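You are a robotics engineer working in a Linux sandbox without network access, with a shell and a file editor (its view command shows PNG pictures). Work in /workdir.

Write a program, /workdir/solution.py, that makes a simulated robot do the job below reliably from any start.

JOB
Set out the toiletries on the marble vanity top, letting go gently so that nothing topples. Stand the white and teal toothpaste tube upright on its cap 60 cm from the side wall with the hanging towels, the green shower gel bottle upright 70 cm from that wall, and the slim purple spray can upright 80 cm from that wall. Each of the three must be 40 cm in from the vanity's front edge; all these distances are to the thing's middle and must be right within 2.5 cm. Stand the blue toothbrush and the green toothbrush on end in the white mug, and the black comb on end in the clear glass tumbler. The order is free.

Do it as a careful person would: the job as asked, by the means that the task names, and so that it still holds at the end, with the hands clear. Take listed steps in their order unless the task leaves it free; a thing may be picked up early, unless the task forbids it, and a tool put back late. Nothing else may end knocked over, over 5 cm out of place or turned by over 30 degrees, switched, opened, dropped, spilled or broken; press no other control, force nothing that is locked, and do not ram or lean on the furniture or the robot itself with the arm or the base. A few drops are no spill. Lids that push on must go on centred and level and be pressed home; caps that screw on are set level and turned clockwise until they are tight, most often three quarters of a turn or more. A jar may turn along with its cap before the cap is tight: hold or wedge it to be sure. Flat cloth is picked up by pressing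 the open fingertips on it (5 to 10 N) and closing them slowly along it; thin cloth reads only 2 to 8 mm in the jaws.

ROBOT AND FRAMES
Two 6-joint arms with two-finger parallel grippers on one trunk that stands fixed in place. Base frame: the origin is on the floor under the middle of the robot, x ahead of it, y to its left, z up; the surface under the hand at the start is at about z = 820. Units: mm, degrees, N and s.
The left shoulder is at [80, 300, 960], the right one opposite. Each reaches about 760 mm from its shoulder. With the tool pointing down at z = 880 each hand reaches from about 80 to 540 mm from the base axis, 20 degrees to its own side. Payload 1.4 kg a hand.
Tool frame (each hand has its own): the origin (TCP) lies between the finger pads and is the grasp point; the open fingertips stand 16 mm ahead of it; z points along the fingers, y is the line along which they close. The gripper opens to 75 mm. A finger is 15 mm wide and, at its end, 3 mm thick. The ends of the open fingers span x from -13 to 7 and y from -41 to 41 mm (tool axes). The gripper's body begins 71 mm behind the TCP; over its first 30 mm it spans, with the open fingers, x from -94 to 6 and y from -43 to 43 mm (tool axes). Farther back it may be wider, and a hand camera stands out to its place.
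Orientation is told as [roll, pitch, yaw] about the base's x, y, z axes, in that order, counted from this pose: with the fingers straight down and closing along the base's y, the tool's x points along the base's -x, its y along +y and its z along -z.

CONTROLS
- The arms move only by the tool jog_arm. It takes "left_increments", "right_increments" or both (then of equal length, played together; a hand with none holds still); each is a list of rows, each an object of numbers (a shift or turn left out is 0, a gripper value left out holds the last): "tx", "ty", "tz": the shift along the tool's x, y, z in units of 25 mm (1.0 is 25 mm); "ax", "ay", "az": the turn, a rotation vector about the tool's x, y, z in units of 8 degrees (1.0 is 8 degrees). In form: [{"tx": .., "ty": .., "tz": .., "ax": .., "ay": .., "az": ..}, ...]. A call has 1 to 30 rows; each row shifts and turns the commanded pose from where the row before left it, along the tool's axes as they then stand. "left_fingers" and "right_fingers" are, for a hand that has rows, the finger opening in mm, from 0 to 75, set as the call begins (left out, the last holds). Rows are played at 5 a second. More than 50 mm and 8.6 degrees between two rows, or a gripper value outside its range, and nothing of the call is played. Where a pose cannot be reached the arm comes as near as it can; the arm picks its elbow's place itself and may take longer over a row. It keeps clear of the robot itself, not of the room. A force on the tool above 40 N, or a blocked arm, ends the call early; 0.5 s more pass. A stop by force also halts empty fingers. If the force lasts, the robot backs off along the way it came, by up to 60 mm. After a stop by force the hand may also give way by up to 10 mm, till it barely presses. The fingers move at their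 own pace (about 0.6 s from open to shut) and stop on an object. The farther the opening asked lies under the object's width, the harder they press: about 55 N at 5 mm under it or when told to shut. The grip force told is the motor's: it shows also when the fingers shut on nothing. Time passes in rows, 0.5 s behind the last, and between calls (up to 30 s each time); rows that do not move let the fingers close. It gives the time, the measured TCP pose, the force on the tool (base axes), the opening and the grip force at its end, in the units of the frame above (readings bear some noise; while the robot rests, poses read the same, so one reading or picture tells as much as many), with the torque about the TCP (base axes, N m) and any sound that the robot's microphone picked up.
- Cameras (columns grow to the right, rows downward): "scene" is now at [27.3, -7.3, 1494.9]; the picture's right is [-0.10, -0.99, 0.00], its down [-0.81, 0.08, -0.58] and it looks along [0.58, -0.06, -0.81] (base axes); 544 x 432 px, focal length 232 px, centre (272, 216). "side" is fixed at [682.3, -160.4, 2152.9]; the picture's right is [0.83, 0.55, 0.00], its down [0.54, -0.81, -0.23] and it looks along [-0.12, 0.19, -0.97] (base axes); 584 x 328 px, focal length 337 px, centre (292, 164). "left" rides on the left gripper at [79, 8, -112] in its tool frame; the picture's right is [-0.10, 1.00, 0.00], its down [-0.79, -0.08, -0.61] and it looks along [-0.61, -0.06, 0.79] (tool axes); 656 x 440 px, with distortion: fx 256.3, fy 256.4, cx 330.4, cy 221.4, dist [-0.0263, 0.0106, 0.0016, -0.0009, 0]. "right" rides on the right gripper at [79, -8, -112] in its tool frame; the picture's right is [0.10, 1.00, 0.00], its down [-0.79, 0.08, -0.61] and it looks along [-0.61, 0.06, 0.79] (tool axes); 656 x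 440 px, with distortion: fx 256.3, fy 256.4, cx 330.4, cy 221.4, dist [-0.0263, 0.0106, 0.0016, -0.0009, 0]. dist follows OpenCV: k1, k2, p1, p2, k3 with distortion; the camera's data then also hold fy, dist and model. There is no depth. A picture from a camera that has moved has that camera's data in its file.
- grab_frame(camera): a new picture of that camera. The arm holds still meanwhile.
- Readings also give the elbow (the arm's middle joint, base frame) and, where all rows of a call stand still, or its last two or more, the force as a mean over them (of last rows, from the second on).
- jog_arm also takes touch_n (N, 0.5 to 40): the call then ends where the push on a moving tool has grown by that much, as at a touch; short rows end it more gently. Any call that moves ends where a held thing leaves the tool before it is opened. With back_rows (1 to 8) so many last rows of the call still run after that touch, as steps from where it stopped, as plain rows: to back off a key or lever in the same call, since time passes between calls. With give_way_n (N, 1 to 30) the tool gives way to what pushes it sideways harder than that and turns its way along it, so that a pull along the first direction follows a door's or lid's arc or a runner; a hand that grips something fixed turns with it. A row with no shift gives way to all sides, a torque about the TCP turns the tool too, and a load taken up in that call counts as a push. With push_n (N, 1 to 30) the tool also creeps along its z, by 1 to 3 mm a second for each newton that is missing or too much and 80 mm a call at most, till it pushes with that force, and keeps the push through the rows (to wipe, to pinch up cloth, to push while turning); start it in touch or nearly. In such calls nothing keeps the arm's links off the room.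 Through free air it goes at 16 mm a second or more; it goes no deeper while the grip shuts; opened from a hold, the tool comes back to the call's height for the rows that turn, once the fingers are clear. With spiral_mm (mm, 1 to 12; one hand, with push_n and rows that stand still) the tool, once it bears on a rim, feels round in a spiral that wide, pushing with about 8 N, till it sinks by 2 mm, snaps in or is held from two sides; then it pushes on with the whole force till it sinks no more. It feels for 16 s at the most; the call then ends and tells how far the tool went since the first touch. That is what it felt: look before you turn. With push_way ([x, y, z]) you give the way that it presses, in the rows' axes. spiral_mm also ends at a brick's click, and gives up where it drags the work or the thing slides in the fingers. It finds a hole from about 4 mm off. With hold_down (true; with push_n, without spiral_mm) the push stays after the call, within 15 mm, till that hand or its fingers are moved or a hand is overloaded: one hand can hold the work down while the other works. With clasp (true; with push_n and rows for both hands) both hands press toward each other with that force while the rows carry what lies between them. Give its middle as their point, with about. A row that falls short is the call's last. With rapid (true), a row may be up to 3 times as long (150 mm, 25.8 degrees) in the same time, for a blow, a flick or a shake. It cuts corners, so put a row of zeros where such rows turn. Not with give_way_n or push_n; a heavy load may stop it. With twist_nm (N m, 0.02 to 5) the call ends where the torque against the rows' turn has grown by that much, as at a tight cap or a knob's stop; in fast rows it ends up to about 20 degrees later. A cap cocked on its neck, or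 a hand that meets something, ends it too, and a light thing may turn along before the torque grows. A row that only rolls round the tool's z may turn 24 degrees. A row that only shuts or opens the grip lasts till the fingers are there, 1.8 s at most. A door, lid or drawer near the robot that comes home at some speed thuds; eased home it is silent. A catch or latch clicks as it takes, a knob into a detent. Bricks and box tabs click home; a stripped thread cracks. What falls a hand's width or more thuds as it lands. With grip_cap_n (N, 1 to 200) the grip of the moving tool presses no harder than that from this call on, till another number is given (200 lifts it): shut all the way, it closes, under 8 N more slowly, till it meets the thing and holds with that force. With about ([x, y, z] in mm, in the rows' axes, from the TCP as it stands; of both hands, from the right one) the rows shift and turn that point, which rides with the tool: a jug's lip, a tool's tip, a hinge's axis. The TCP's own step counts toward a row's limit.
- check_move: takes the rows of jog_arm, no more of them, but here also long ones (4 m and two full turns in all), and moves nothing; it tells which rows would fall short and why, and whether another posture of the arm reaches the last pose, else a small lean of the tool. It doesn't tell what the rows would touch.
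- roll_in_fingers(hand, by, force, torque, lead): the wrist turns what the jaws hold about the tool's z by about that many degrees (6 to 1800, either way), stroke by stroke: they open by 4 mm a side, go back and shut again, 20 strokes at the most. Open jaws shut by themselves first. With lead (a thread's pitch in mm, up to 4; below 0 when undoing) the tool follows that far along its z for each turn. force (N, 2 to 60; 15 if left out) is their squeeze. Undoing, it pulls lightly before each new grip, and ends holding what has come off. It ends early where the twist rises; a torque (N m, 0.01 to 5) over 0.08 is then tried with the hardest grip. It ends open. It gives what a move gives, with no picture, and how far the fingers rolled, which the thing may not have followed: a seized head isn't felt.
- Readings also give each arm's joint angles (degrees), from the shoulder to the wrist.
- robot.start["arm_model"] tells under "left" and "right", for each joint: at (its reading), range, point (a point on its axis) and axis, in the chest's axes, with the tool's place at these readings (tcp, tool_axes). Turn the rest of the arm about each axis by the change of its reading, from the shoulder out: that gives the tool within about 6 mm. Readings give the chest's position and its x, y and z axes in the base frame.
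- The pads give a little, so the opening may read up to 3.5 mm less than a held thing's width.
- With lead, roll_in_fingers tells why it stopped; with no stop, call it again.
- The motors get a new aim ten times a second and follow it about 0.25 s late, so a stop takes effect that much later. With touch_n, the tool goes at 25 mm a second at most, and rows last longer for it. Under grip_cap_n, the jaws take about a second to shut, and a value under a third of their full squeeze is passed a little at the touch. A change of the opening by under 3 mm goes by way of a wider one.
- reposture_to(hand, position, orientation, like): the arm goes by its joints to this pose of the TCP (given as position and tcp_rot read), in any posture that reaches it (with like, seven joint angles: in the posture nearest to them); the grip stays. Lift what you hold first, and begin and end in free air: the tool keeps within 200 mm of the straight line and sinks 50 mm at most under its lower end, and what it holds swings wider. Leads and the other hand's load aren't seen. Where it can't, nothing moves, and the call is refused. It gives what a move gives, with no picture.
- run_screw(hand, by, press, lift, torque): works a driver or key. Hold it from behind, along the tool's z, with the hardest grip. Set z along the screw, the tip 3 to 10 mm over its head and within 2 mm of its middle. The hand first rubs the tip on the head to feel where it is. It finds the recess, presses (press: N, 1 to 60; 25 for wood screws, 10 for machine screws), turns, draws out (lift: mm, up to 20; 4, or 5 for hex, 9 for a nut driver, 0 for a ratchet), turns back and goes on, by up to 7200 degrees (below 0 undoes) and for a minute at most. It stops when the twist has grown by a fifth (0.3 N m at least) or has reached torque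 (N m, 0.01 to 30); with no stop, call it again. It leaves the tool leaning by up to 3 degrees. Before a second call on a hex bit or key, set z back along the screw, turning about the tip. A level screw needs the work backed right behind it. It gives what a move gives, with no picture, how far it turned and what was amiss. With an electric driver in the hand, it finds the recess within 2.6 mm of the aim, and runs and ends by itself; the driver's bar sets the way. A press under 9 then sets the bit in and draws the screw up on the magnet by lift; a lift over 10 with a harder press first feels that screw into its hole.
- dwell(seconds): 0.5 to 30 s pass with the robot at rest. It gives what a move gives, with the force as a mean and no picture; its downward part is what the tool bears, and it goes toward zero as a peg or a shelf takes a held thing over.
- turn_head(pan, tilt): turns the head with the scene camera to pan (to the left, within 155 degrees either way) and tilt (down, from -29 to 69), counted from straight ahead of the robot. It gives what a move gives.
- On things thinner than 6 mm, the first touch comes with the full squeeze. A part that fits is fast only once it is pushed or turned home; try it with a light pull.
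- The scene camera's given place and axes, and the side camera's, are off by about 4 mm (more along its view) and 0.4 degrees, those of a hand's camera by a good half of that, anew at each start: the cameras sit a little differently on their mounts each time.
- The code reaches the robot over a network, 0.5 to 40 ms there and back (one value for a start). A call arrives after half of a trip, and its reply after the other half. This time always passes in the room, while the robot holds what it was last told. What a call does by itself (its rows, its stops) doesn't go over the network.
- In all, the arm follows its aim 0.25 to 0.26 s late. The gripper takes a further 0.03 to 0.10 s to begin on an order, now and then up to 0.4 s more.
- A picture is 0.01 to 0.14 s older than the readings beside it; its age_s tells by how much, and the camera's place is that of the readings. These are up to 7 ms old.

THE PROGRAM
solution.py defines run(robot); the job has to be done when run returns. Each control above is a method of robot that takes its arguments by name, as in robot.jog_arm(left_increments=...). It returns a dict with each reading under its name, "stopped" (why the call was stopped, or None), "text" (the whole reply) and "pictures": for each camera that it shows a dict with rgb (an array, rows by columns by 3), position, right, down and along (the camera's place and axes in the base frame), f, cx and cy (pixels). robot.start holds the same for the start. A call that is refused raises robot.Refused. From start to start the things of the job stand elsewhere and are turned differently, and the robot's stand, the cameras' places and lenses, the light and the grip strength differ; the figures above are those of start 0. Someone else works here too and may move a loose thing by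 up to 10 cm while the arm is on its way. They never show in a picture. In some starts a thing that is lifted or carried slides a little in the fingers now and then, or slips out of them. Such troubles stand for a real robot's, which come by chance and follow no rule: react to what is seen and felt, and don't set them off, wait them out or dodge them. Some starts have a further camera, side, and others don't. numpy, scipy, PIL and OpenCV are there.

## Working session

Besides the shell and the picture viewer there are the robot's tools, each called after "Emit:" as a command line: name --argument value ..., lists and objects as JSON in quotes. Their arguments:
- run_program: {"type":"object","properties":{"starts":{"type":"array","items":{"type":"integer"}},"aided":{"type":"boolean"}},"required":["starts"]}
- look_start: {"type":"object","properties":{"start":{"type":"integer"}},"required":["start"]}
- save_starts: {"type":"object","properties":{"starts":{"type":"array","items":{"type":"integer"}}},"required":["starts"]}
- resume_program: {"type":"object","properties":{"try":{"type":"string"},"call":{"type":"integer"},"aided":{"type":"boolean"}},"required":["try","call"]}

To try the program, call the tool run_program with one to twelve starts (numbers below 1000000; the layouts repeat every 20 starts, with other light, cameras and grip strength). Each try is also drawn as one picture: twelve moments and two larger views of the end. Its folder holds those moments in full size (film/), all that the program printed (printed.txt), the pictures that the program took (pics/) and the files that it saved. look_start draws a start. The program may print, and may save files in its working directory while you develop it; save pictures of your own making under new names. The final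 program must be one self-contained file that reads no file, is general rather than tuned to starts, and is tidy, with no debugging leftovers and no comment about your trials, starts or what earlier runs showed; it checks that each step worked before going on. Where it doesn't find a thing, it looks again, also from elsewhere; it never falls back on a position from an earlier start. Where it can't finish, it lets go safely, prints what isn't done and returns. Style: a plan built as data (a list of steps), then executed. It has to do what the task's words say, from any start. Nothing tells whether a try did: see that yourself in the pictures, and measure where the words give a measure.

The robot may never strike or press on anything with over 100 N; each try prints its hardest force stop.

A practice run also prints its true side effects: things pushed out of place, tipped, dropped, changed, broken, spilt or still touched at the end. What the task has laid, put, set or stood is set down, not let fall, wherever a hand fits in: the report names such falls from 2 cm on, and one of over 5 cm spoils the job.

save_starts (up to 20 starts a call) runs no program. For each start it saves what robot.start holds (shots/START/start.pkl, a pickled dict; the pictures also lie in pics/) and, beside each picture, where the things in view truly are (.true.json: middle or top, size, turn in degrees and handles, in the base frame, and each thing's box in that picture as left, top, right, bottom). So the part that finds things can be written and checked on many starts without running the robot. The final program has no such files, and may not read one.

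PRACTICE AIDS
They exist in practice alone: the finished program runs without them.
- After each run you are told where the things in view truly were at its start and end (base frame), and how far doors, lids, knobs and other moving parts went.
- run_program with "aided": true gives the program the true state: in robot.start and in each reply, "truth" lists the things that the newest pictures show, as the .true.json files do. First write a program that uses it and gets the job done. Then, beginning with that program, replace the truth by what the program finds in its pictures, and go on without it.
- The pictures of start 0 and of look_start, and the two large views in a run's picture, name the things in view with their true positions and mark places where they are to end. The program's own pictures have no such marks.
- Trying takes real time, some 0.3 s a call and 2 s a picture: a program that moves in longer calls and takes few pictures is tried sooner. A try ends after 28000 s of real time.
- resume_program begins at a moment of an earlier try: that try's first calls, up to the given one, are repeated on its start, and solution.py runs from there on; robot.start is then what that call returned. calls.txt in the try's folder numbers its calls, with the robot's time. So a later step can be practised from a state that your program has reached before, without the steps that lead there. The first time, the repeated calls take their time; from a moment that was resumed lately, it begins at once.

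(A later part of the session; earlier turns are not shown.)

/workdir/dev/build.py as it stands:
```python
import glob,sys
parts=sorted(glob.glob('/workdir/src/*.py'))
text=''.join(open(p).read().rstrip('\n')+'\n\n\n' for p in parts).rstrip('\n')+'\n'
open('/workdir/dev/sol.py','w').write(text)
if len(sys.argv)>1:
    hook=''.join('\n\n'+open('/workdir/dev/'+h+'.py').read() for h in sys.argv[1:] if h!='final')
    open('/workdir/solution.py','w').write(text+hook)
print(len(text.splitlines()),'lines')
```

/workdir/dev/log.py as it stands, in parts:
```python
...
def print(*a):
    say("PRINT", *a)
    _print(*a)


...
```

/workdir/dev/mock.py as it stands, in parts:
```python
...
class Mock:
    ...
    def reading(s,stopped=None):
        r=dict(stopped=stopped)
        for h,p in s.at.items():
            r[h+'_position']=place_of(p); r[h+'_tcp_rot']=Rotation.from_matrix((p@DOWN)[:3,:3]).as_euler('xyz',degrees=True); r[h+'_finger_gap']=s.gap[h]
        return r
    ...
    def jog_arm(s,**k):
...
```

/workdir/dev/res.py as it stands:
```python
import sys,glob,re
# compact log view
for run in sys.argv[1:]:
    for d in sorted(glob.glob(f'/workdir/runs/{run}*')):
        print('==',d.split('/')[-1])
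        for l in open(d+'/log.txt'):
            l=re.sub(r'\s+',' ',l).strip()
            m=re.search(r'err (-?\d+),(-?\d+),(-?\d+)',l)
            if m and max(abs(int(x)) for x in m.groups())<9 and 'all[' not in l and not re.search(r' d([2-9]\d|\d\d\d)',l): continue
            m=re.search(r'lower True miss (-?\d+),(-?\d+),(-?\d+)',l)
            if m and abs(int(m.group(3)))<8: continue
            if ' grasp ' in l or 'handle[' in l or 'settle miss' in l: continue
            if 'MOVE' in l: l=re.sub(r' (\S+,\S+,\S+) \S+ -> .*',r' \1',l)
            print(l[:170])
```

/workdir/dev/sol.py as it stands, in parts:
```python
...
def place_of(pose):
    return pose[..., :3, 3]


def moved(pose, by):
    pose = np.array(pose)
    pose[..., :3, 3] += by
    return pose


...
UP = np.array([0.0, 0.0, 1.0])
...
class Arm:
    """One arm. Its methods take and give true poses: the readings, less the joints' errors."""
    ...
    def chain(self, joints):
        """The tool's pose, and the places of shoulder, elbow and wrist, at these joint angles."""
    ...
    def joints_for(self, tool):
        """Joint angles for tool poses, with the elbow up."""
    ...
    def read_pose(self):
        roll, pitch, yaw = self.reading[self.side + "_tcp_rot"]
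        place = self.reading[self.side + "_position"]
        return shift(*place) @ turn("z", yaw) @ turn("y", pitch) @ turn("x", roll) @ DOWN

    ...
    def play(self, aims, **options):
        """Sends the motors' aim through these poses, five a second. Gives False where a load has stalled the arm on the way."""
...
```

Emit:
run_program --starts '[223,243,238,247,251,244]' --aided true

```text
start 223: the program ran to its end; ended at 697 s after 594 calls; force stops 0; side effects: none; picture: runs/023_start223/film.png
truly, at the start (base frame, mm): shower gel bottle middle [689.0, 267.0, 908.0], turned 0.0 degrees; vanity top top [830.0, 530.0, 820.0], turned -90.0 degrees; hair spray can middle [545.0, 73.0, 897.0], turned 14.0 degrees; toothpaste tube middle [585.0, 198.0, 902.0], turned -159.0 degrees; toothbrush middle [470.0, 55.0, 828.0], turned -90.0 degrees; mug middle [523.0, -188.0, 867.0], turned -137.0 degrees; toothbrush middle [400.0, 55.0, 828.0], turned -90.0 degrees; comb middle [373.0, -144.0, 822.0], turned -81.0 degrees; tumbler middle [526.0, -333.0, 866.0], turned 64.0 degrees; middle vanity drawer middle [467.0, 310.0, 733.0], slid to 0.0 (shut 0.0, open 300.0); right vanity drawer middle [466.0, -228.0, 732.0], slid to 0.0 (shut 0.0, open 300.0); lid middle [545.0, 73.0, 964.0], turned 14.0 degrees; shower gel bottle flip lid middle [689.0, 267.0, 1000.0], turned to -0.0 degrees (shut 0.0, open 150.0); nail brush middle [650.0, 485.0, 837.0], turned -90.0 degrees; door lever middle [75.0, -569.0, 972.0], turned to -0.0 degrees (shut 0.0, open 35.0)
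truly, at the end (base frame, mm): shower gel bottle middle [755.0, 299.0, 908.0], turned -2.0 degrees; vanity top top [830.0, 530.0, 820.0], turned -90.0 degrees; hair spray can middle [759.0, 196.0, 897.0], turned 58.0 degrees; toothpaste tube middle [756.0, 394.0, 902.0], turned -171.0 degrees; toothbrush middle [560.0, -161.0, 922.0], turned 19.0 degrees; mug middle [523.0, -188.0, 867.0], turned -137.0 degrees; toothbrush middle [564.0, -179.0, 921.0], turned 3.0 degrees; comb middle [550.0, -336.0, 906.0], turned 174.0 degrees; tumbler middle [526.0, -333.0, 866.0], turned 64.0 degrees; door lever middle [75.0, -569.0, 972.0], turned to -0.0 degrees (shut 0.0, open 35.0); middle vanity drawer middle [467.0, 310.0, 733.0], slid to 0.0 (shut 0.0, open 300.0); right vanity drawer middle [466.0, -228.0, 732.0], slid to 0.0 (shut 0.0, open 300.0)
truly, parts that move: middle vanity drawer slides from 0 (shut) to 300 (open) mm: 0 at the start, 0 to 0 on the way, 0 at the end; right vanity drawer slides from 0 (shut) to 300 (open) mm: 0 at the start, 0 to 0 on the way, 0 at the end; shower gel bottle flip lid turns from 0 (shut) to 150 (open) degrees: -0 at the start, -0 to -0 on the way, -0 at the end; door lever turns from 0 (shut) to 35 (open) degrees: -0 at the start, -0 to -0 on the way, -0 at the end; light switch turns from -5 (shut) to 5 (open) degrees: 5 at the start, 5 to 5 on the way, 5 at the end; fan switch turns from -5 (shut) to 5 (open) degrees: -5 at the start, -5 to -5 on the way, -5 at the end; latch bolt slides from 0 (shut) to 14 (open) mm: -0 at the start, -0 to -0 on the way, -0 at the end; left vanity drawer slides from 0 (shut) to 220 (open) mm: 0 at the start, 0 to 0 on the way, 0 at the end
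Trouble with the shower gel: the left hand does not rise.
All six things are in their places.

start 243: the program ran to its end; ended at 579 s after 483 calls; force stops 0; side effects: none; picture: runs/023_start243/film.png
truly, at the start (base frame, mm): shower gel bottle middle [689.0, 267.0, 908.0], turned 0.0 degrees; vanity top top [830.0, 530.0, 820.0], turned -90.0 degrees; hair spray can middle [545.0, 73.0, 897.0], turned 14.0 degrees; toothpaste tube middle [585.0, 198.0, 902.0], turned -159.0 degrees; toothbrush middle [470.0, 55.0, 828.0], turned -90.0 degrees; mug middle [523.0, -188.0, 867.0], turned -137.0 degrees; toothbrush middle [400.0, 55.0, 828.0], turned -90.0 degrees; comb middle [373.0, -144.0, 822.0], turned -81.0 degrees; tumbler middle [526.0, -333.0, 866.0], turned 64.0 degrees; middle vanity drawer middle [467.0, 310.0, 733.0], slid to 0.0 (shut 0.0, open 300.0); right vanity drawer middle [466.0, -228.0, 732.0], slid to 0.0 (shut 0.0, open 300.0); lid middle [545.0, 73.0, 964.0], turned 14.0 degrees; shower gel bottle flip lid middle [689.0, 267.0, 1000.0], turned to -0.0 degrees (shut 0.0, open 150.0); nail brush middle [650.0, 485.0, 837.0], turned -90.0 degrees; door lever middle [75.0, -569.0, 972.0], turned to -0.0 degrees (shut 0.0, open 35.0)
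truly, at the end (base frame, mm): shower gel bottle middle [753.0, 300.0, 908.0], turned 2.0 degrees; vanity top top [830.0, 530.0, 820.0], turned -90.0 degrees; hair spray can middle [754.0, 200.0, 897.0], turned 36.0 degrees; toothpaste tube middle [752.0, 399.0, 902.0], turned -169.0 degrees; toothbrush middle [561.0, -162.0, 920.0], turned -2.0 degrees; mug middle [523.0, -188.0, 867.0], turned -137.0 degrees; toothbrush middle [564.0, -179.0, 920.0], turned -3.0 degrees; comb middle [550.0, -334.0, 906.0], turned 178.0 degrees; tumbler middle [526.0, -333.0, 866.0], turned 64.0 degrees; door lever middle [75.0, -569.0, 972.0], turned to -0.0 degrees (shut 0.0, open 35.0); light switch middle [339.0, -540.0, 1392.0], turned to 5.0 degrees (shut -5.0, open 5.0); fan switch middle [377.0, -540.0, 1392.0], turned to -5.0 degrees (shut -5.0, open 5.0); middle vanity drawer middle [467.0, 310.0, 733.0], slid to 0.0 (shut 0.0, open 300.0); right vanity drawer middle [466.0, -228.0, 732.0], slid to 0.0 (shut 0.0, open 300.0)
truly, parts that move: middle vanity drawer slides from 0 (shut) to 300 (open) mm: 0 at the start, 0 to 0 on the way, 0 at the end; right vanity drawer slides from 0 (shut) to 300 (open) mm: 0 at the start, 0 to 0 on the way, 0 at the end; shower gel bottle flip lid turns from 0 (shut) to 150 (open) degrees: -0 at the start, -0 to -0 on the way, -0 at the end; door lever turns from 0 (shut) to 35 (open) degrees: -0 at the start, -0 to -0 on the way, -0 at the end; light switch turns from -5 (shut) to 5 (open) degrees: 5 at the start, 5 to 5 on the way, 5 at the end; fan switch turns from -5 (shut) to 5 (open) degrees: -5 at the start, -5 to -5 on the way, -5 at the end; latch bolt slides from 0 (shut) to 14 (open) mm: -0 at the start, -0 to -0 on the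 way, -0 at the end; left vanity drawer slides from 0 (shut) to 220 (open) mm: 0 at the start, 0 to 0 on the way, 0 at the end
All six things are in their places.

start 238: the program ran to its end; ended at 568 s after 489 calls; force stops 0; side effects: none; picture: runs/023_start238/film.png
truly, at the start (base frame, mm): shower gel bottle middle [653.0, 197.0, 908.0], turned 0.0 degrees; vanity top top [830.0, 530.0, 820.0], turned -90.0 degrees; hair spray can middle [548.0, 42.0, 897.0], turned 132.0 degrees; toothpaste tube middle [493.0, 272.0, 902.0], turned 70.0 degrees; toothbrush middle [470.0, 64.0, 828.0], turned -90.0 degrees; mug middle [535.0, -137.0, 867.0], turned 58.0 degrees; toothbrush middle [400.0, 64.0, 828.0], turned -90.0 degrees; comb middle [384.0, -160.0, 822.0], turned -99.0 degrees; tumbler middle [539.0, -324.0, 866.0], turned 154.0 degrees; right vanity drawer middle [466.0, -228.0, 732.0], slid to 0.0 (shut 0.0, open 300.0); middle vanity drawer middle [467.0, 310.0, 733.0], slid to 0.0 (shut 0.0, open 300.0); lid middle [548.0, 42.0, 964.0], turned 132.0 degrees; shower gel bottle flip lid middle [653.0, 197.0, 1000.0], turned to -0.0 degrees (shut 0.0, open 150.0); nail brush middle [650.0, 494.0, 837.0], turned -90.0 degrees; door lever middle [75.0, -569.0, 972.0], turned to -0.0 degrees (shut 0.0, open 35.0)
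truly, at the end (base frame, mm): shower gel bottle middle [759.0, 299.0, 908.0], turned 12.0 degrees; vanity top top [830.0, 530.0, 820.0], turned -90.0 degrees; hair spray can middle [759.0, 198.0, 897.0], turned 160.0 degrees; toothpaste tube middle [757.0, 399.0, 902.0], turned 92.0 degrees; toothbrush middle [524.0, -180.0, 918.0], turned -74.0 degrees; mug middle [535.0, -137.0, 867.0], turned 58.0 degrees; toothbrush middle [534.0, -171.0, 908.0], turned -82.0 degrees; comb middle [563.0, -325.0, 906.0], turned 177.0 degrees; tumbler middle [539.0, -324.0, 866.0], turned 154.0 degrees; door lever middle [75.0, -569.0, 972.0], turned to -0.0 degrees (shut 0.0, open 35.0); middle vanity drawer middle [467.0, 310.0, 733.0], slid to 0.0 (shut 0.0, open 300.0); right vanity drawer middle [466.0, -228.0, 732.0], slid to 0.0 (shut 0.0, open 300.0)
truly, parts that move: right vanity drawer slides from 0 (shut) to 300 (open) mm: 0 at the start, 0 to 0 on the way, 0 at the end; middle vanity drawer slides from 0 (shut) to 300 (open) mm: 0 at the start, 0 to 0 on the way, 0 at the end; shower gel bottle flip lid turns from 0 (shut) to 150 (open) degrees: -0 at the start, -0 to -0 on the way, -0 at the end; door lever turns from 0 (shut) to 35 (open) degrees: -0 at the start, -0 to -0 on the way, -0 at the end; light switch turns from -5 (shut) to 5 (open) degrees: 5 at the start, 5 to 5 on the way, 5 at the end; fan switch turns from -5 (shut) to 5 (open) degrees: -5 at the start, -5 to -5 on the way, -5 at the end; left vanity drawer slides from 0 (shut) to 220 (open) mm: 0 at the start, 0 to 0 on the way, 0 at the end; spray trigger turns from 0 (shut) to 24 (open) degrees: -0 at the start, -0 to -0 on the way, -0 at the end
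All six things are in their places.

start 247: the program ran to its end; ended at 725 s after 615 calls; force stops 0; side effects: none; picture: runs/023_start247/film.png
truly, at the start (base frame, mm): shower gel bottle middle [679.0, 407.0, 908.0], turned 0.0 degrees; vanity top top [780.0, 480.0, 820.0], turned -90.0 degrees; hair spray can middle [547.0, 245.0, 897.0], turned -7.0 degrees; toothpaste tube middle [364.0, 418.0, 902.0], turned 104.0 degrees; toothbrush middle [420.0, 196.0, 828.0], turned -90.0 degrees; mug middle [536.0, 100.0, 867.0], turned -8.0 degrees; toothbrush middle [350.0, 196.0, 828.0], turned -90.0 degrees; comb middle [329.0, -96.0, 822.0], turned 77.0 degrees; tumbler middle [516.0, -38.0, 866.0], turned -41.0 degrees; right vanity drawer middle [416.0, -278.0, 732.0], slid to 0.0 (shut 0.0, open 300.0); left vanity drawer middle [418.0, 710.0, 733.0], slid to 0.0 (shut 0.0, open 220.0); nail brush middle [600.0, 626.0, 837.0], turned -90.0 degrees; middle vanity drawer middle [417.0, 260.0, 733.0], slid to 0.0 (shut 0.0, open 300.0)
truly, at the end (base frame, mm): shower gel bottle middle [713.0, 251.0, 908.0], turned -4.0 degrees; vanity top top [780.0, 480.0, 820.0], turned -90.0 degrees; hair spray can middle [713.0, 150.0, 897.0], turned -12.0 degrees; toothpaste tube middle [708.0, 353.0, 902.0], turned 96.0 degrees; toothbrush middle [538.0, 105.0, 908.0], turned 8.0 degrees; mug middle [536.0, 110.0, 867.0], turned 0.0 degrees; toothbrush middle [490.0, 115.0, 904.0], turned -173.0 degrees; comb middle [495.0, -50.0, 906.0], turned -151.0 degrees; tumbler middle [516.0, -38.0, 866.0], turned -41.0 degrees; right vanity drawer middle [416.0, -278.0, 732.0], slid to 0.0 (shut 0.0, open 300.0); middle vanity drawer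 middle [417.0, 260.0, 733.0], slid to 0.0 (shut 0.0, open 300.0)
truly, parts that move: right vanity drawer slides from 0 (shut) to 300 (open) mm: 0 at the start, 0 to 0 on the way, 0 at the end; left vanity drawer slides from 0 (shut) to 220 (open) mm: 0 at the start, 0 to 0 on the way, 0 at the end; middle vanity drawer slides from 0 (shut) to 300 (open) mm: 0 at the start, 0 to 0 on the way, 0 at the end; light switch turns from -5 (shut) to 5 (open) degrees: 5 at the start, 5 to 5 on the way, 5 at the end; fan switch turns from -5 (shut) to 5 (open) degrees: -5 at the start, -5 to -5 on the way, -5 at the end; shower gel bottle flip lid turns from 0 (shut) to 150 (open) degrees: -0 at the start, -0 to -0 on the way, -0 at the end; tap lever turns from 0 (shut) to 24 (open) degrees: -0 at the start, -0 to -0 on the way, -0 at the end; tap temperature collar turns from -45 (shut) to 45 (open) degrees: -0 at the start, -0 to -0 on the way, -0 at the end
Trouble with the blue toothbrush: the fingers stand at 0 mm and do not hold the blue toothbrush.
All six things are in their places.

start 251: the program ran to its end; ended at 566 s after 472 calls; force stops 0; side effects: none; picture: runs/023_start251/film.png
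truly, at the start (base frame, mm): shower gel bottle middle [694.0, 317.0, 908.0], turned 0.0 degrees; vanity top top [780.0, 480.0, 820.0], turned -90.0 degrees; hair spray can middle [470.0, 119.0, 897.0], turned 91.0 degrees; toothpaste tube middle [526.0, 308.0, 902.0], turned -97.0 degrees; toothbrush middle [420.0, 58.0, 828.0], turned -90.0 degrees; mug middle [504.0, -36.0, 867.0], turned 102.0 degrees; toothbrush middle [350.0, 58.0, 828.0], turned -90.0 degrees; comb middle [351.0, -180.0, 822.0], turned -111.0 degrees; tumbler middle [497.0, -289.0, 866.0], turned 105.0 degrees; right vanity drawer middle [416.0, -278.0, 732.0], slid to 0.0 (shut 0.0, open 300.0); middle vanity drawer middle [417.0, 260.0, 733.0], slid to 0.0 (shut 0.0, open 300.0); lid middle [470.0, 119.0, 964.0], turned 91.0 degrees; nail brush middle [600.0, 488.0, 837.0], turned -90.0 degrees; shower gel bottle flip lid middle [694.0, 317.0, 1000.0], turned to -0.0 degrees (shut 0.0, open 150.0); left vanity drawer middle [418.0, 710.0, 733.0], slid to 0.0 (shut 0.0, open 220.0)
truly, at the end (base frame, mm): shower gel bottle middle [705.0, 251.0, 908.0], turned 18.0 degrees; vanity top top [780.0, 480.0, 820.0], turned -90.0 degrees; hair spray can middle [707.0, 149.0, 897.0], turned 131.0 degrees; toothpaste tube middle [706.0, 348.0, 902.0], turned -89.0 degrees; toothbrush middle [514.0, -78.0, 911.0], turned -108.0 degrees; mug middle [504.0, -36.0, 867.0], turned 102.0 degrees; toothbrush middle [503.0, -82.0, 920.0], turned -75.0 degrees; comb middle [521.0, -294.0, 906.0], turned 167.0 degrees; tumbler middle [497.0, -289.0, 866.0], turned 105.0 degrees; right vanity drawer middle [416.0, -278.0, 732.0], slid to 0.0 (shut 0.0, open 300.0); middle vanity drawer middle [417.0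, 260.0, 733.0], slid to 0.0 (shut 0.0, open 300.0)
truly, parts that move: right vanity drawer slides from 0 (shut) to 300 (open) mm: 0 at the start, 0 to 0 on the way, 0 at the end; middle vanity drawer slides from 0 (shut) to 300 (open) mm: 0 at the start, 0 to 0 on the way, 0 at the end; shower gel bottle flip lid turns from 0 (shut) to 150 (open) degrees: -0 at the start, -0 to -0 on the way, -0 at the end; left vanity drawer slides from 0 (shut) to 220 (open) mm: 0 at the start, 0 to 0 on the way, 0 at the end; light switch turns from -5 (shut) to 5 (open) degrees: 5 at the start, 5 to 5 on the way, 5 at the end; fan switch turns from -5 (shut) to 5 (open) degrees: -5 at the start, -5 to -5 on the way, -5 at the end; tap lever turns from 0 (shut) to 24 (open) degrees: -0 at the start, -0 to -0 on the way, -0 at the end; door lever turns from 0 (shut) to 35 (open) degrees: -0 at the start, -0 to -0 on the way, -0 at the end
All six things are in their places.

start 244: the program ran to its end; ended at 640 s after 547 calls; force stops 0; side effects: none; picture: runs/023_start244/film.png
truly, at the start (base frame, mm): shower gel bottle middle [667.0, 298.0, 908.0], turned 0.0 degrees; vanity top top [830.0, 530.0, 820.0], turned -90.0 degrees; hair spray can middle [552.0, 58.0, 897.0], turned -76.0 degrees; toothpaste tube middle [433.0, 159.0, 902.0], turned -2.0 degrees; toothbrush middle [470.0, 30.0, 828.0], turned -90.0 degrees; mug middle [551.0, -79.0, 867.0], turned -6.0 degrees; toothbrush middle [400.0, 30.0, 828.0], turned -90.0 degrees; comb middle [394.0, -181.0, 822.0], turned -60.0 degrees; tumbler middle [521.0, -274.0, 866.0], turned -13.0 degrees; middle vanity drawer middle [467.0, 310.0, 733.0], slid to 0.0 (shut 0.0, open 300.0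); right vanity drawer middle [466.0, -228.0, 732.0], slid to 0.0 (shut 0.0, open 300.0); shower gel bottle flip lid middle [667.0, 298.0, 1000.0], turned to -0.0 degrees (shut 0.0, open 150.0); lid middle [552.0, 58.0, 964.0], turned -76.0 degrees; nail brush middle [650.0, 460.0, 837.0], turned -90.0 degrees; door lever middle [75.0, -569.0, 972.0], turned to -0.0 degrees (shut 0.0, open 35.0)
truly, at the end (base frame, mm): shower gel bottle middle [756.0, 307.0, 908.0], turned -7.0 degrees; vanity top top [830.0, 530.0, 820.0], turned -90.0 degrees; hair spray can middle [756.0, 206.0, 897.0], turned -39.0 degrees; toothpaste tube middle [755.0, 409.0, 902.0], turned 5.0 degrees; toothbrush middle [551.0, -52.0, 919.0], turned 19.0 degrees; mug middle [551.0, -79.0, 867.0], turned -6.0 degrees; toothbrush middle [551.0, -63.0, 907.0], turned 45.0 degrees; comb middle [549.0, -276.0, 906.0], turned 176.0 degrees; tumbler middle [525.0, -274.0, 866.0], turned -13.0 degrees; door lever middle [75.0, -569.0, 972.0], turned to -0.0 degrees (shut 0.0, open 35.0); middle vanity drawer middle [467.0, 310.0, 733.0], slid to 0.0 (shut 0.0, open 300.0); right vanity drawer middle [466.0, -228.0, 732.0], slid to 0.0 (shut 0.0, open 300.0)
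truly, parts that move: middle vanity drawer slides from 0 (shut) to 300 (open) mm: 0 at the start, 0 to 0 on the way, 0 at the end; right vanity drawer slides from 0 (shut) to 300 (open) mm: 0 at the start, 0 to 0 on the way, 0 at the end; shower gel bottle flip lid turns from 0 (shut) to 150 (open) degrees: -0 at the start, -0 to -0 on the way, -0 at the end; door lever turns from 0 (shut) to 35 (open) degrees: -0 at the start, -0 to -0 on the way, -0 at the end; light switch turns from -5 (shut) to 5 (open) degrees: 5 at the start, 5 to 5 on the way, 5 at the end; fan switch turns from -5 (shut) to 5 (open) degrees: -5 at the start, -5 to -5 on the way, -5 at the end; latch bolt slides from 0 (shut) to 14 (open) mm: -0 at the start, -0 to -0 on the way, -0 at the end; left vanity drawer slides from 0 (shut) to 220 (open) mm: 0 at the start, 0 to 0 on the way, 0 at the end
All six things are in their places.
```

```bash
cd /workdir/dev; python res.py 023_start247 023_start244| grep -v "MOVE\|END" | cut -c1-150; sed -n '/MOVE shower/,/MOVE spray/p' ../runs/023_start223/log.txt | cut -c1-100 | sed 's/  */ /g' | head -30;  grep -E "^#(11[89]|1[2345][0-9]) " ../runs/023_start223/jogs.txt | sed 's/ rot [^ ]*//;s/ rows//;s/ gap [^ ]*//' | cut -c1-140
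```

```text
== 023_start247
59 #47 room 1,0,-2
59 #47 all[0] sho 1,2,0 y-1 | spr -1,1,0 | too -3,1,0 y1 | mug -1,1,0 y8 | tum -3,-1,0 | nai 0,2,0 y13 | com -1,3,0 a0 | gre -1,2,-3 h-1,2,1 | blu 1,2
379 #297 last[23] green v1 err -1,71,-3 h-2,-5,1 q119 s0.5 lat-1
411 #326 grip[26] green v2 err -7,-1,-16 h-13,2,-15 was -2,1,0 h-8,3,0
419 #334 grip[28] green v2 err -7,-1,-17 h-14,2,-17 was -7,0,-16 h-14,3,-15
443 #364 lower True miss 2,-1,-17 0,-2,0 lag 2,-2,15 F -1,-1,5
476 #385 last[33] blue v1 err 0,67,-3 h0,-9,1 q110 s0.7 lat-0
542 #448 last[38] blue v1 err -2,70,-3 h-5,-6,1 q123 s0.5 lat0
556 #463 PRINT Trouble with the blue toothbrush: the fingers stand at 0 mm and do not hold the blue toothbrush.
574 #479 room 1,0,-2
574 #479 all[41] gre 168,114,-79 h185,142,-50
597 #489 last[45] blue v1 err -4,69,-3 h-3,-7,1 q123 s0.5 lat-0
646 #538 lower True miss 4,-1,32 0,-2,1 lag 8,-3,32 F 0,0,4
661 #554 ** moved mug [536.0, 100.0, 867.0] [535.0, 106.0, 867.0]
697 #591 lower True miss 1,-2,14 1,-1,0 lag 4,-4,30 F -4,1,6
708 #598 ** moved mug [535.0, 106.0, 867.0] [536.0, 110.0, 867.0]
710 #601 cup[56] green v2 err -5,-13,6 h-13,-16,2 q45 s0.7
725 #615 room 1,0,-2
725 #615 all[61] gre 180,130,-83 h208,170,-50 | blu NONE
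725 #615 PRINT All six things are in their places.
== 023_start244
59 #47 room 4,5,-8
59 #47 all[0] sho 7,-1,0 y8 | spr 4,0,0 | too 5,2,0 y5 | mug 4,-1,0 y6 | tum 1,1,0 | nai 6,0,0 y8 | com 4,2,0 a2 | gre 2,1,-3 h3,1,1 | blu 3,1,-3 h5,1
365 #288 ** moved tumbler [521.0, -274.0, 866.0] [525.0, -274.0, 866.0]
389 #307 last[23] green v1 err -6,68,-3 h-6,-8,1 q114 s0.5 lat-0
422 #337 near[27] mug v3 err 10,-3,0 y-114 q32 s1.9 d11
471 #387 cup[30] green v3 err 3,-11,1 h6,-8,0 q55 s1.2
490 #400 last[33] blue v1 err -6,69,-3 h-6,-7,1 q91 s0.8 lat-0
553 #464 last[38] blue v1 err 50,46,-3 h-8,-4,1 q122 s0.5 lat-0
576 #485 cup[41] green v2 err 8,-11,-1 h6,-9,-2 q70 s1.2
588 #494 near[43] mug v3 err 11,-1,0 y-114 q40 s1.5 d11
623 #533 cup[44] green v3 err -33,4,2 h-23,4,0 q35 s0.7
640 #547 room 4,5,-8
640 #547 all[49] gre 197,333,-94 h213,376,-57 | blu 362,796,-94 h333,792,-57
640 #547 PRINT All six things are in their places.
 148 #98 MOVE shower gel left 24/38 690,262,932 -4/8 -> 752,295,932 0/8 None
 159 #105 near[6] showe v2 err 2,-5,0 y-4 q75 s1.4 d3
 166 #111 near[7] showe v2 err -1,-5,0 y-5 q77 s1.2 d2
 174 #117 last[8] showe v1 err 3,-5,0 y-5 q74 s0.8 lat0
 181 #121 grasp 40.7 z930
 186 #127 !! jog_arm {'stopped': 'stopped in row 1 (left hand): the arm was blocked; the commande
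 190 #132 !! jog_arm {'stopped': 'stopped in row 1 (left hand): the arm was blocked; the commande
 193 #136 !! jog_arm {'stopped': 'stopped in row 1 (left hand): the arm was blocked; the commande
 197 #140 !! jog_arm {'stopped': 'stopped in row 1 (left hand): the arm was blocked; the commande
 200 #144 !! jog_arm {'stopped': 'stopped in row 1 (left hand): the arm was blocked; the commande
 204 #149 !! jog_arm {'stopped': 'stopped in row 1 (left hand): the arm was blocked; the commande
 204 #149 PRINT Trouble with the shower gel: the left hand does not rise.
 208 #151 !! jog_arm {'stopped': 'stopped in row 5 (left hand): the arm was blocked; the commande
 211 #153 !! jog_arm {'stopped': 'stopped in row 4 (left hand): the arm was blocked; the commande
 214 #155 settle miss 0,0,-7 0,0,0
 225 #170 lower True miss 2,-1,0 0,-1,0 lag 5,0,16 F -4,1,1
 237 #180 near[9] showe v2 err 1,-4,0 y-1 q69 s1.6 d1
 252 #194 room -1,-5,-4
 252 #194 all[10] 
 252 #194 MOVE shower gel left 24/38 692,260,932 0/8 -> 752,295,932 0/8 None
 268 #201 near[11] showe v2 err 2,-7,0 y1 q72 s1.4 d5
 275 #207 near[12] showe v2 err -1,-5,0 y1 q83 s1.2 d3
 281 #211 last[13] showe v1 err 8,-4,0 y-1 q65 s0.8 lat1
 287 #214 grasp 40.3 z931
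 293 #221 !! jog_arm {'stopped': 'stopped in row 1 (left hand): the arm was blocked; the commande
 311 #242 lower True miss 2,-1,-1 0,-1,0 lag 5,-1,20 F 0,1,1
 324 #252 near[14] showe v2 err 1,-3,0 y4 q68 s1.5 d3
 324 #252 MOVE spray can left 23/34 543,67,932 -45/8 -> 752,195,932 0/8 None
#118 l 7 read 679,266,969 q 4,37,0,103,-48,90,-5 F -6,1,1 lag -2,2,6 aimq -4,38,103,-48,1,5
#119 l 1 read 679,265,964 q 4,37,0,103,-48,91,-5 F -6,1,3 lag -2,2,3 aimq -4,38,103,-49,1,5
#120 l 1 read 679,265,966 q 4,37,0,103,-49,91,-5 F -3,2,1 lag -2,2,2 aimq -4,38,103,-49,1,5
#121 l 7 read 679,266,966 q 4,37,0,103,-49,91,-5 F -5,1,1 lag -2,3,2 aimq -4,38,103,-49,1,5
#122 l 1 read 680,265,967 q 4,37,0,103,-48,91,-5 F -3,1,-2 lag -1,2,-7 aimq -4,37,102,-47,1,5
#123 l 1 read 679,265,968 q 4,36,0,102,-45,91,-5 F 1,0,-3 lag -2,2,-17 aimq -4,35,102,-45,1,5
#124 l 1 read 678,266,969 q 4,36,0,102,-44,91,-5 F 4,0,-6 lag -3,3,-27 aimq -4,34,102,-45,1,5
#125 l 1 read 677,266,970 q 4,35,0,102,-42,91,-5 F 0,0,-4 lag -5,3,-38 aimq -4,33,101,-44,1,5
#126 l 1 read 677,265,973 q 4,35,0,102,-42,91,-5 F 0,1,-6 lag -6,2,-46 aimq -4,33,101,-44,1,5
#127 l 1 read 675,268,967 q 4,35,0,102,-40,91,-5 F -1,-1,1 lag 0,0,0 aimq -4,35,102,-40,1,5
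#128 l 1 read 674,267,968 q 4,35,0,102,-40,91,-5 F 2,0,0 lag -2,0,-11 aimq -4,34,102,-41,1,5
#129 l 1 read 675,268,972 q 4,35,0,102,-40,91,-5 F 7,-1,-3 lag -3,1,-18 aimq -4,34,102,-42,1,5
#130 l 1 read 676,266,976 q 4,34,0,102,-41,91,-5 F 7,0,-6 lag -4,0,-25 aimq -4,33,101,-43,1,5
#131 l 1 read 676,265,977 q 4,34,0,102,-41,91,-5 F 0,0,-6 lag -5,0,-35 aimq -4,33,101,-43,1,5
#132 l 1 read 673,266,968 q 4,34,0,102,-39,91,-5 F -1,0,-1 lag 0,0,0 aimq -4,34,102,-39,1,5
#133 l 1 read 675,266,973 q 4,34,0,102,-40,91,-5 F 2,-1,-2 lag -1,0,-6 aimq -4,34,102,-41,1,5
#134 l 1 read 676,266,976 q 4,34,0,102,-41,91,-5 F -1,0,-3 lag -2,0,-14 aimq -4,34,102,-42,1,5
#135 l 1 read 676,266,979 q 4,34,0,102,-41,91,-5 F 2,0,-3 lag -3,0,-22 aimq -4,33,101,-42,1,5
#136 l 1 read 673,266,967 q 4,34,0,102,-40,91,-5 F -1,0,-1 lag 0,0,0 aimq -4,34,102,-39,1,5
#137 l 1 read 673,266,968 q 4,34,0,102,-40,91,-5 F 0,0,-2 lag -2,0,-11 aimq -4,34,102,-41,1,5
#138 l 1 read 674,266,972 q 4,34,0,102,-40,91,-5 F -2,0,-3 lag -4,0,-18 aimq -4,34,102,-42,1,5
#139 l 1 read 675,266,976 q 4,34,0,102,-41,91,-5 F 0,0,-4 lag -5,0,-25 aimq -4,33,101,-43,1,5
#140 l 1 read 674,268,967 q 4,34,0,102,-39,91,-5 F -1,0,-1 lag 0,0,0 aimq -4,34,102,-39,1,5
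#141 l 1 read 674,268,968 q 4,34,0,102,-40,91,-5 F -1,0,-2 lag -2,1,-10 aimq -4,34,102,-41,1,5
#142 l 1 read 674,267,971 q 4,34,0,102,-40,91,-5 F 1,0,-4 lag -4,1,-19 aimq -4,34,102,-42,1,5
#143 l 1 read 675,266,974 q 4,34,0,102,-41,91,-5 F -1,0,-3 lag -5,1,-27 aimq -4,33,101,-43,1,5
#144 l 1 read 674,267,967 q 4,35,0,102,-40,91,-5 F -1,0,0 lag 0,0,0 aimq -4,35,102,-40,1,5
#145 l 1 read 674,266,968 q 4,35,0,102,-40,91,-5 F 0,0,-4 lag -2,0,-10 aimq -4,34,102,-41,1,5
#146 l 1 read 675,266,972 q 4,34,0,102,-41,91,-5 F 2,1,-1 lag -3,0,-18 aimq -4,34,102,-43,1,5
#147 l 1 read 676,266,974 q 4,34,0,102,-41,91,-5 F -3,1,-3 lag -4,1,-27 aimq -4,33,101,-43,1,5
#148 l 1 read 677,266,979 q 4,34,0,102,-42,91,-5 F -2,0,-5 lag -5,0,-33 aimq -4,33,101,-44,1,5
#149 l 1 read 674,266,968 q 4,34,0,102,-39,91,-5 F 0,0,-2 lag 0,0,0 aimq -4,34,102,-39,1,5
#150 l 4 read 675,265,978 q 4,34,0,102,-40,91,-5 F 3,1,-4 lag -2,0,-28 aimq -4,32,101,-42,1,5
#151 l 5 read 672,267,981 q 4,33,0,102,-38,92,-5 F 0,0,-1 lag 0,0,0 aimq -4,33,102,-38,1,5
#152 l 5 read 674,266,990 q 4,33,0,102,-40,92,-5 F -1,1,-4 lag -4,1,-16 aimq -4,32,101,-42,1,5
#153 l 4 read 673,266,980 q 4,33,0,102,-39,92,-5 F 0,0,-1 lag 0,0,0 aimq -4,33,102,-39,1,5
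#154 l 5 read 674,266,989 q 4,33,0,102,-40,92,-5 F -1,0,-3 lag -3,1,-17 aimq -4,32,101,-42,1,5
#155 l 4 read 677,266,999 q 4,33,0,102,-42,92,-5 F -1,-1,-6 lag -3,1,-24 aimq -4,32,100,-43,1,5
#156 l 1 read 678,265,1003 q 4,33,0,102,-44,92,-5 F -1,0,-2 lag -2,1,-13 aimq -4,32,101,-44,1,5
#157 l 1 read 679,265,1006 q 4,33,0,102,-44,92,-5 F -1,1,-2 lag -1,0,-3 aimq -4,33,102,-45,1,5
#158 l 1 read 679,265,999 q 4,34,0,102,-45,92,-5 F 0,0,1 lag 0,0,-3 aimq -4,34,102,-45,1,5
#159 l 1 read 678,267,991 q 4,34,0,102,-45,91,-5 F 1,0,-3 lag 0,2,-4 aimq -4,34,102,-46,1,5
```

```bash
cd /workdir/dev; sed -n '119,123p' ../runs/023_start223/calls.txt; cat > liftexp.py <<'E'
np.set_printoptions(precision=1, suppress=True, linewidth=200)
def mk(robot):
    a = Arm.__new__(Arm)
    a.robot, a.side, a.sign, a.base = robot, "left", 1, np.array([60., 300, 960])
    a.offsets, a.sag, a.drift, a.loaded = np.zeros(6), 0.0, np.zeros(3), True
    a.reading = robot.start
    a.aim = moved(a.read_pose(), (2, -3, -2))
    return a
def rep(a, tag):
    r = a.reading
    print(tag, np.array(r["left_position"]), "pitch %.1f" % r["left_tcp_rot"][1], np.array(r["left_joint angles"])[[1, 3, 4]], "lead", a.joints_for(a.aim)[1:4] - a.joints_for(a.read_pose())[1:4], "lag", place_of(a.read_pose()) - place_of(a.aim), (r["stopped"] or "")[:20])
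def run(robot):
    a = mk(robot)
    EXP(a, robot)
E
cat > e1.py <<'E'
def EXP(a, robot):
    for i in range(12):
        q = a.joints_for(a.aim) + (np.array([0, -0.5, -0.9, 0.4, 0, 0]) if i < 3 else np.array([0, 0, -2.2, 1.7, 0, 0]))
        a.play([a.chain(q)[0]]); rep(a, "elbow")
E
python build.py liftexp e1
```

```text
119 177.0 s jog_arm
120 177.7 s jog_arm
121 180.6 s jog_arm
122 181.4 s jog_arm
123 182.1 s jog_arm
1891 lines
```

Emit:
resume_program --try "023_start223" --call 121

```text
start 223: the program ran to its end; ended at 189 s after 12 calls; force stops 0; side effects: shower gel is still touched; picture: runs/024_start223/film.png
truly, at the start (base frame, mm): shower gel bottle middle [689.0, 267.0, 908.0], turned 0.0 degrees; vanity top top [830.0, 530.0, 820.0], turned -90.0 degrees; hair spray can middle [545.0, 73.0, 897.0], turned 14.0 degrees; toothpaste tube middle [585.0, 198.0, 902.0], turned -159.0 degrees; toothbrush middle [470.0, 55.0, 828.0], turned -90.0 degrees; mug middle [523.0, -188.0, 867.0], turned -137.0 degrees; toothbrush middle [400.0, 55.0, 828.0], turned -90.0 degrees; comb middle [373.0, -144.0, 822.0], turned -81.0 degrees; tumbler middle [526.0, -333.0, 866.0], turned 64.0 degrees; middle vanity drawer middle [467.0, 310.0, 733.0], slid to 0.0 (shut 0.0, open 300.0); right vanity drawer middle [466.0, -228.0, 732.0], slid to 0.0 (shut 0.0, open 300.0); lid middle [545.0, 73.0, 964.0], turned 14.0 degrees; shower gel bottle flip lid middle [689.0, 267.0, 1000.0], turned to -0.0 degrees (shut 0.0, open 150.0); nail brush middle [650.0, 485.0, 837.0], turned -90.0 degrees; door lever middle [75.0, -569.0, 972.0], turned to -0.0 degrees (shut 0.0, open 35.0)
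truly, at the end (base frame, mm): shower gel bottle middle [732.0, 263.0, 1003.0], turned 0.0 degrees; vanity top top [830.0, 530.0, 820.0], turned -90.0 degrees; hair spray can middle [545.0, 73.0, 897.0], turned 14.0 degrees; toothpaste tube middle [754.0, 393.0, 902.0], turned -171.0 degrees; toothbrush middle [470.0, 55.0, 828.0], turned -90.0 degrees; mug middle [523.0, -188.0, 867.0], turned -137.0 degrees; toothbrush middle [400.0, 55.0, 828.0], turned -90.0 degrees; comb middle [373.0, -144.0, 822.0], turned -81.0 degrees; tumbler middle [526.0, -333.0, 866.0], turned 64.0 degrees; shower gel bottle flip lid middle [728.0, 262.0, 1096.0], turned to -0.0 degrees (shut 0.0, open 150.0); lid middle [545.0, 73.0, 964.0], turned 14.0 degrees; door lever middle [75.0, -569.0, 972.0], turned to -0.0 degrees (shut 0.0, open 35.0); nail brush middle [650.0, 485.0, 837.0], turned -90.0 degrees; middle vanity drawer middle [467.0, 310.0, 733.0], slid to 0.0 (shut 0.0, open 300.0); right vanity drawer middle [466.0, -228.0, 732.0], slid to 0.0 (shut 0.0, open 300.0)
truly, parts that move: middle vanity drawer slides from 0 (shut) to 300 (open) mm: 0 at the start, 0 to 0 on the way, 0 at the end; right vanity drawer slides from 0 (shut) to 300 (open) mm: 0 at the start, 0 to 0 on the way, 0 at the end; shower gel bottle flip lid turns from 0 (shut) to 150 (open) degrees: -0 at the start, -0 to -0 on the way, -0 at the end; door lever turns from 0 (shut) to 35 (open) degrees: -0 at the start, -0 to -0 on the way, -0 at the end; left vanity drawer slides from 0 (shut) to 220 (open) mm: 0 at the start, 0 to 0 on the way, 0 at the end
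elbow [680.2 265.6 967.1] pitch -84.4 [ 37.3 103.  -48.2] lead [ 0.2 -1.3 -0.1] lag [-4.3  3.4 -7.6] 
elbow [681.  265.2 967.5] pitch -84.2 [ 37.2 102.4 -47.1] lead [-0.2 -1.7 -0.7] lag [ -6.    3.2 -17.8] 
elbow [682.6 265.6 967.9] pitch -83.8 [ 37.2 101.5 -45.4] lead [-0.6 -1.6 -2.1] lag [ -6.6   3.7 -28.1] 
elbow [686.9 264.9 975.1] pitch -83.7 [ 37.1  99.7 -43.4] lead [-0.5 -2.  -2.4] lag [ -7.7   3.4 -31.3] 
elbow [692.5 264.4 986.7] pitch -84.1 [ 37.   97.6 -42. ] lead [-0.5 -2.1 -2.1] lag [ -7.2   3.3 -30.2] 
elbow [697.  264.5 995.1] pitch -84.1 [ 37.   95.4 -39.6] lead [-0.4 -2.1 -2.7] lag [ -7.4   3.8 -32.5] 
elbow [ 702.   263.7 1007.4] pitch -84.4 [ 36.8  93.2 -38. ] lead [-0.3 -2.1 -2.7] lag [ -6.8   3.3 -31.1] 
elbow [ 706.6  263.4 1018.6] pitch -84.6 [ 36.8  91.1 -36.6] lead [-0.3 -2.2 -2.4] lag [ -6.2   3.3 -31. ] 
elbow [ 710.   262.9 1029.4] pitch -84.7 [ 36.8  89.3 -35.5] lead [-0.2 -2.6 -1.8] lag [ -6.5   3.  -31.3] 
elbow [ 713.9  262.5 1040.1] pitch -84.7 [ 36.7  86.9 -33. ] lead [-0.1 -2.3 -2.6] lag [ -5.8   2.9 -31.9] 
elbow [ 717.1  262.2 1052. ] pitch -84.7 [ 36.6  84.7 -31.4] lead [-0.1 -2.4 -2.4] lag [ -5.5   2.8 -31.5] 
elbow [ 720.2  262.1 1064.4] pitch -84.7 [ 36.6  82.6 -30. ] lead [-0.  -2.5 -2.2] lag [ -5.    2.9 -30.6]
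```

```bash
cd /workdir/dev; cat > e1.py <<'E'
def EXP(a, robot):
    def down():
        a.aim = a.read_pose() if a.reading["stopped"] else a.aim
        for i in range(14):
            if a.read_pose()[2, 3] < 970 and a.aim[2, 3] < 975: break
            a.play([moved(a.aim, -12 * UP)])
        rep(a, "down")
    a.play([moved(a.aim, 12 * i * UP) for i in range(1, 10)]); rep(a, "9x12"); print(a.reading["stopped"]); down()
    a.play([moved(a.aim, 45 * i * UP) for i in range(1, 3)]); rep(a, "2x45"); print(a.reading["stopped"]); down()
    r = a.reading
    try:
        a.reading = robot.reposture_to(hand="left", position=list(np.add(r["left_position"], (0, 0, 70.))), orientation=r["left_tcp_rot"], like=r["left_joint angles"])
        a.aim = moved(a.read_pose(), 0 * UP); rep(a, "repost"); print(a.reading["text"][:300])
    except robot.Refused as e:
        print("refused", e)
    down()
    up = a.aim[:3, :3].T @ UP
    a.reading = robot.jog_arm(left_increments=[{"tx": 0.0}] * 10, push_n=12, push_way=[float(v) for v in up]); rep(a, "push"); print(a.reading["text"][:400])
E
python build.py liftexp e1
```

```text
1891 lines
```

Emit:
resume_program --try "023_start223" --call 121

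```text
start 223: the program ran to its end; ended at 202 s after 24 calls; force stops 0; side effects: shower gel is still touched; picture: runs/025_start223/film.png
truly, at the start (base frame, mm): shower gel bottle middle [689.0, 267.0, 908.0], turned 0.0 degrees; vanity top top [830.0, 530.0, 820.0], turned -90.0 degrees; hair spray can middle [545.0, 73.0, 897.0], turned 14.0 degrees; toothpaste tube middle [585.0, 198.0, 902.0], turned -159.0 degrees; toothbrush middle [470.0, 55.0, 828.0], turned -90.0 degrees; mug middle [523.0, -188.0, 867.0], turned -137.0 degrees; toothbrush middle [400.0, 55.0, 828.0], turned -90.0 degrees; comb middle [373.0, -144.0, 822.0], turned -81.0 degrees; tumbler middle [526.0, -333.0, 866.0], turned 64.0 degrees; middle vanity drawer middle [467.0, 310.0, 733.0], slid to 0.0 (shut 0.0, open 300.0); right vanity drawer middle [466.0, -228.0, 732.0], slid to 0.0 (shut 0.0, open 300.0); lid middle [545.0, 73.0, 964.0], turned 14.0 degrees; shower gel bottle flip lid middle [689.0, 267.0, 1000.0], turned to -0.0 degrees (shut 0.0, open 150.0); nail brush middle [650.0, 485.0, 837.0], turned -90.0 degrees; door lever middle [75.0, -569.0, 972.0], turned to -0.0 degrees (shut 0.0, open 35.0)
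truly, at the end (base frame, mm): shower gel bottle middle [674.0, 266.0, 934.0], turned 0.0 degrees; vanity top top [830.0, 530.0, 820.0], turned -90.0 degrees; hair spray can middle [545.0, 73.0, 897.0], turned 14.0 degrees; toothpaste tube middle [754.0, 393.0, 902.0], turned -171.0 degrees; toothbrush middle [470.0, 55.0, 828.0], turned -90.0 degrees; mug middle [523.0, -188.0, 867.0], turned -137.0 degrees; toothbrush middle [400.0, 55.0, 828.0], turned -90.0 degrees; comb middle [373.0, -144.0, 822.0], turned -81.0 degrees; tumbler middle [526.0, -333.0, 866.0], turned 64.0 degrees; shower gel bottle flip lid middle [687.0, 264.0, 1025.0], turned to -0.0 degrees (shut 0.0, open 150.0); lid middle [545.0, 73.0, 964.0], turned 14.0 degrees; nail brush middle [650.0, 485.0, 837.0], turned -90.0 degrees; door lever middle [75.0, -569.0, 972.0], turned to -0.0 degrees (shut 0.0, open 35.0); middle vanity drawer middle [467.0, 310.0, 733.0], slid to 0.0 (shut 0.0, open 300.0); right vanity drawer middle [466.0, -228.0, 732.0], slid to 0.0 (shut 0.0, open 300.0)
truly, parts that move: middle vanity drawer slides from 0 (shut) to 300 (open) mm: 0 at the start, 0 to 0 on the way, 0 at the end; right vanity drawer slides from 0 (shut) to 300 (open) mm: 0 at the start, 0 to 0 on the way, 0 at the end; shower gel bottle flip lid turns from 0 (shut) to 150 (open) degrees: -0 at the start, -0 to -0 on the way, -0 at the end; door lever turns from 0 (shut) to 35 (open) degrees: -0 at the start, -0 to -0 on the way, -0 at the end
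9x12 [ 677.3  264.8 1025. ] pitch -80.1 [ 29.5  94.4 -25.6] lead [-2.  -2.  -2.3] lag [ -4.5   2.4 -47.1] 
None
down [679.7 264.7 965.9] pitch -84.2 [ 37.2 103.  -47.5] lead [ 0.9 -0.3 -1.2] lag [-2.1  2.3  1.8] 
2x45 [ 676.6  264.4 1006.4] pitch -79.8 [ 30.9  96.5 -28.6] lead [-2.1 -1.6 -2.9] lag [ -5.2   2.  -47.7] 
None
down [678.3 264.7 966.4] pitch -83.7 [ 36.6 102.8 -45.8] lead [ 0.7 -0.5 -1.8] lag [-3.5  2.3 -3.7] 
repost [671.3 265.5 985.6] pitch -78.1 [ 31.5  98.5 -29.4] lead [0. 0. 0.] lag [0. 0. 0.] 
t: 196.2
left_position: [671.3, 265.5, 985.6]
left_tcp_rot: [26.2, -78.1, -29.5]
left_wrist_force: [0.0, -0.4, -6.5]
left_ft_torque: [-0.04, -0.1, -0.03]
left_finger_gap: 40.4
left_gripper_force: 39.6
left_joint angles: [3.9, 31.5, 0.0, 98.5, -29.4, 91.1, -5.1]
left_elbow: [219.3, 290.5, 1185.3]
rig
down [678.4 265.  968.5] pitch -80.6 [ 35.1  99.9 -37.2] lead [ 1.8  2.2 -1.1] lag [ 7.1 -0.5 30.9] 
push [672.5 265.6 993.5] pitch -78.9 [ 31.1  98.1 -29.4] lead [ 5.8  4.1 -9. ] lag [ 1.2  0.1 55.9] 
t: 201.7
left_position: [672.5, 265.6, 993.5]
left_tcp_rot: [28.1, -78.9, -31.3]
left_wrist_force: [-1.5, 0.6, -5.4]
left_mean force: [0.45, 0.29, -7.02]
left_ft_torque: [0.01, -0.11, 0.01]
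left_finger_gap: 40.4
left_gripper_force: 39.7
left_joint angles: [3.9, 31.1, 0.0, 98.1, -29.4, 91.1, -5.1]
left_elbow: [216.6, 289.3, 1186.1]
right_position: [236.0, -344.5, 1072.7]
right_tcp_rot: [0.1, -32.7,
```

```bash
cd /workdir/dev; cat > e1.py <<'E'
def EXP(a, robot):
    for i in range(8):
        a.play([a.chain(a.joints_for(a.aim) - (0, 1.1, 0, 0, 0, 0))[0]]); rep(a, "shoulder")
    a.play([moved(a.aim, 15 * i * UP) for i in range(1, 5)]); rep(a, "up")
    for i in range(3):
        a.play([a.chain(a.joints_for(a.aim) - (0, 0.3, 0.5, 0.7, 0, 0))[0]]); rep(a, "all")
E
python build.py liftexp e1
```

```text
1891 lines
```

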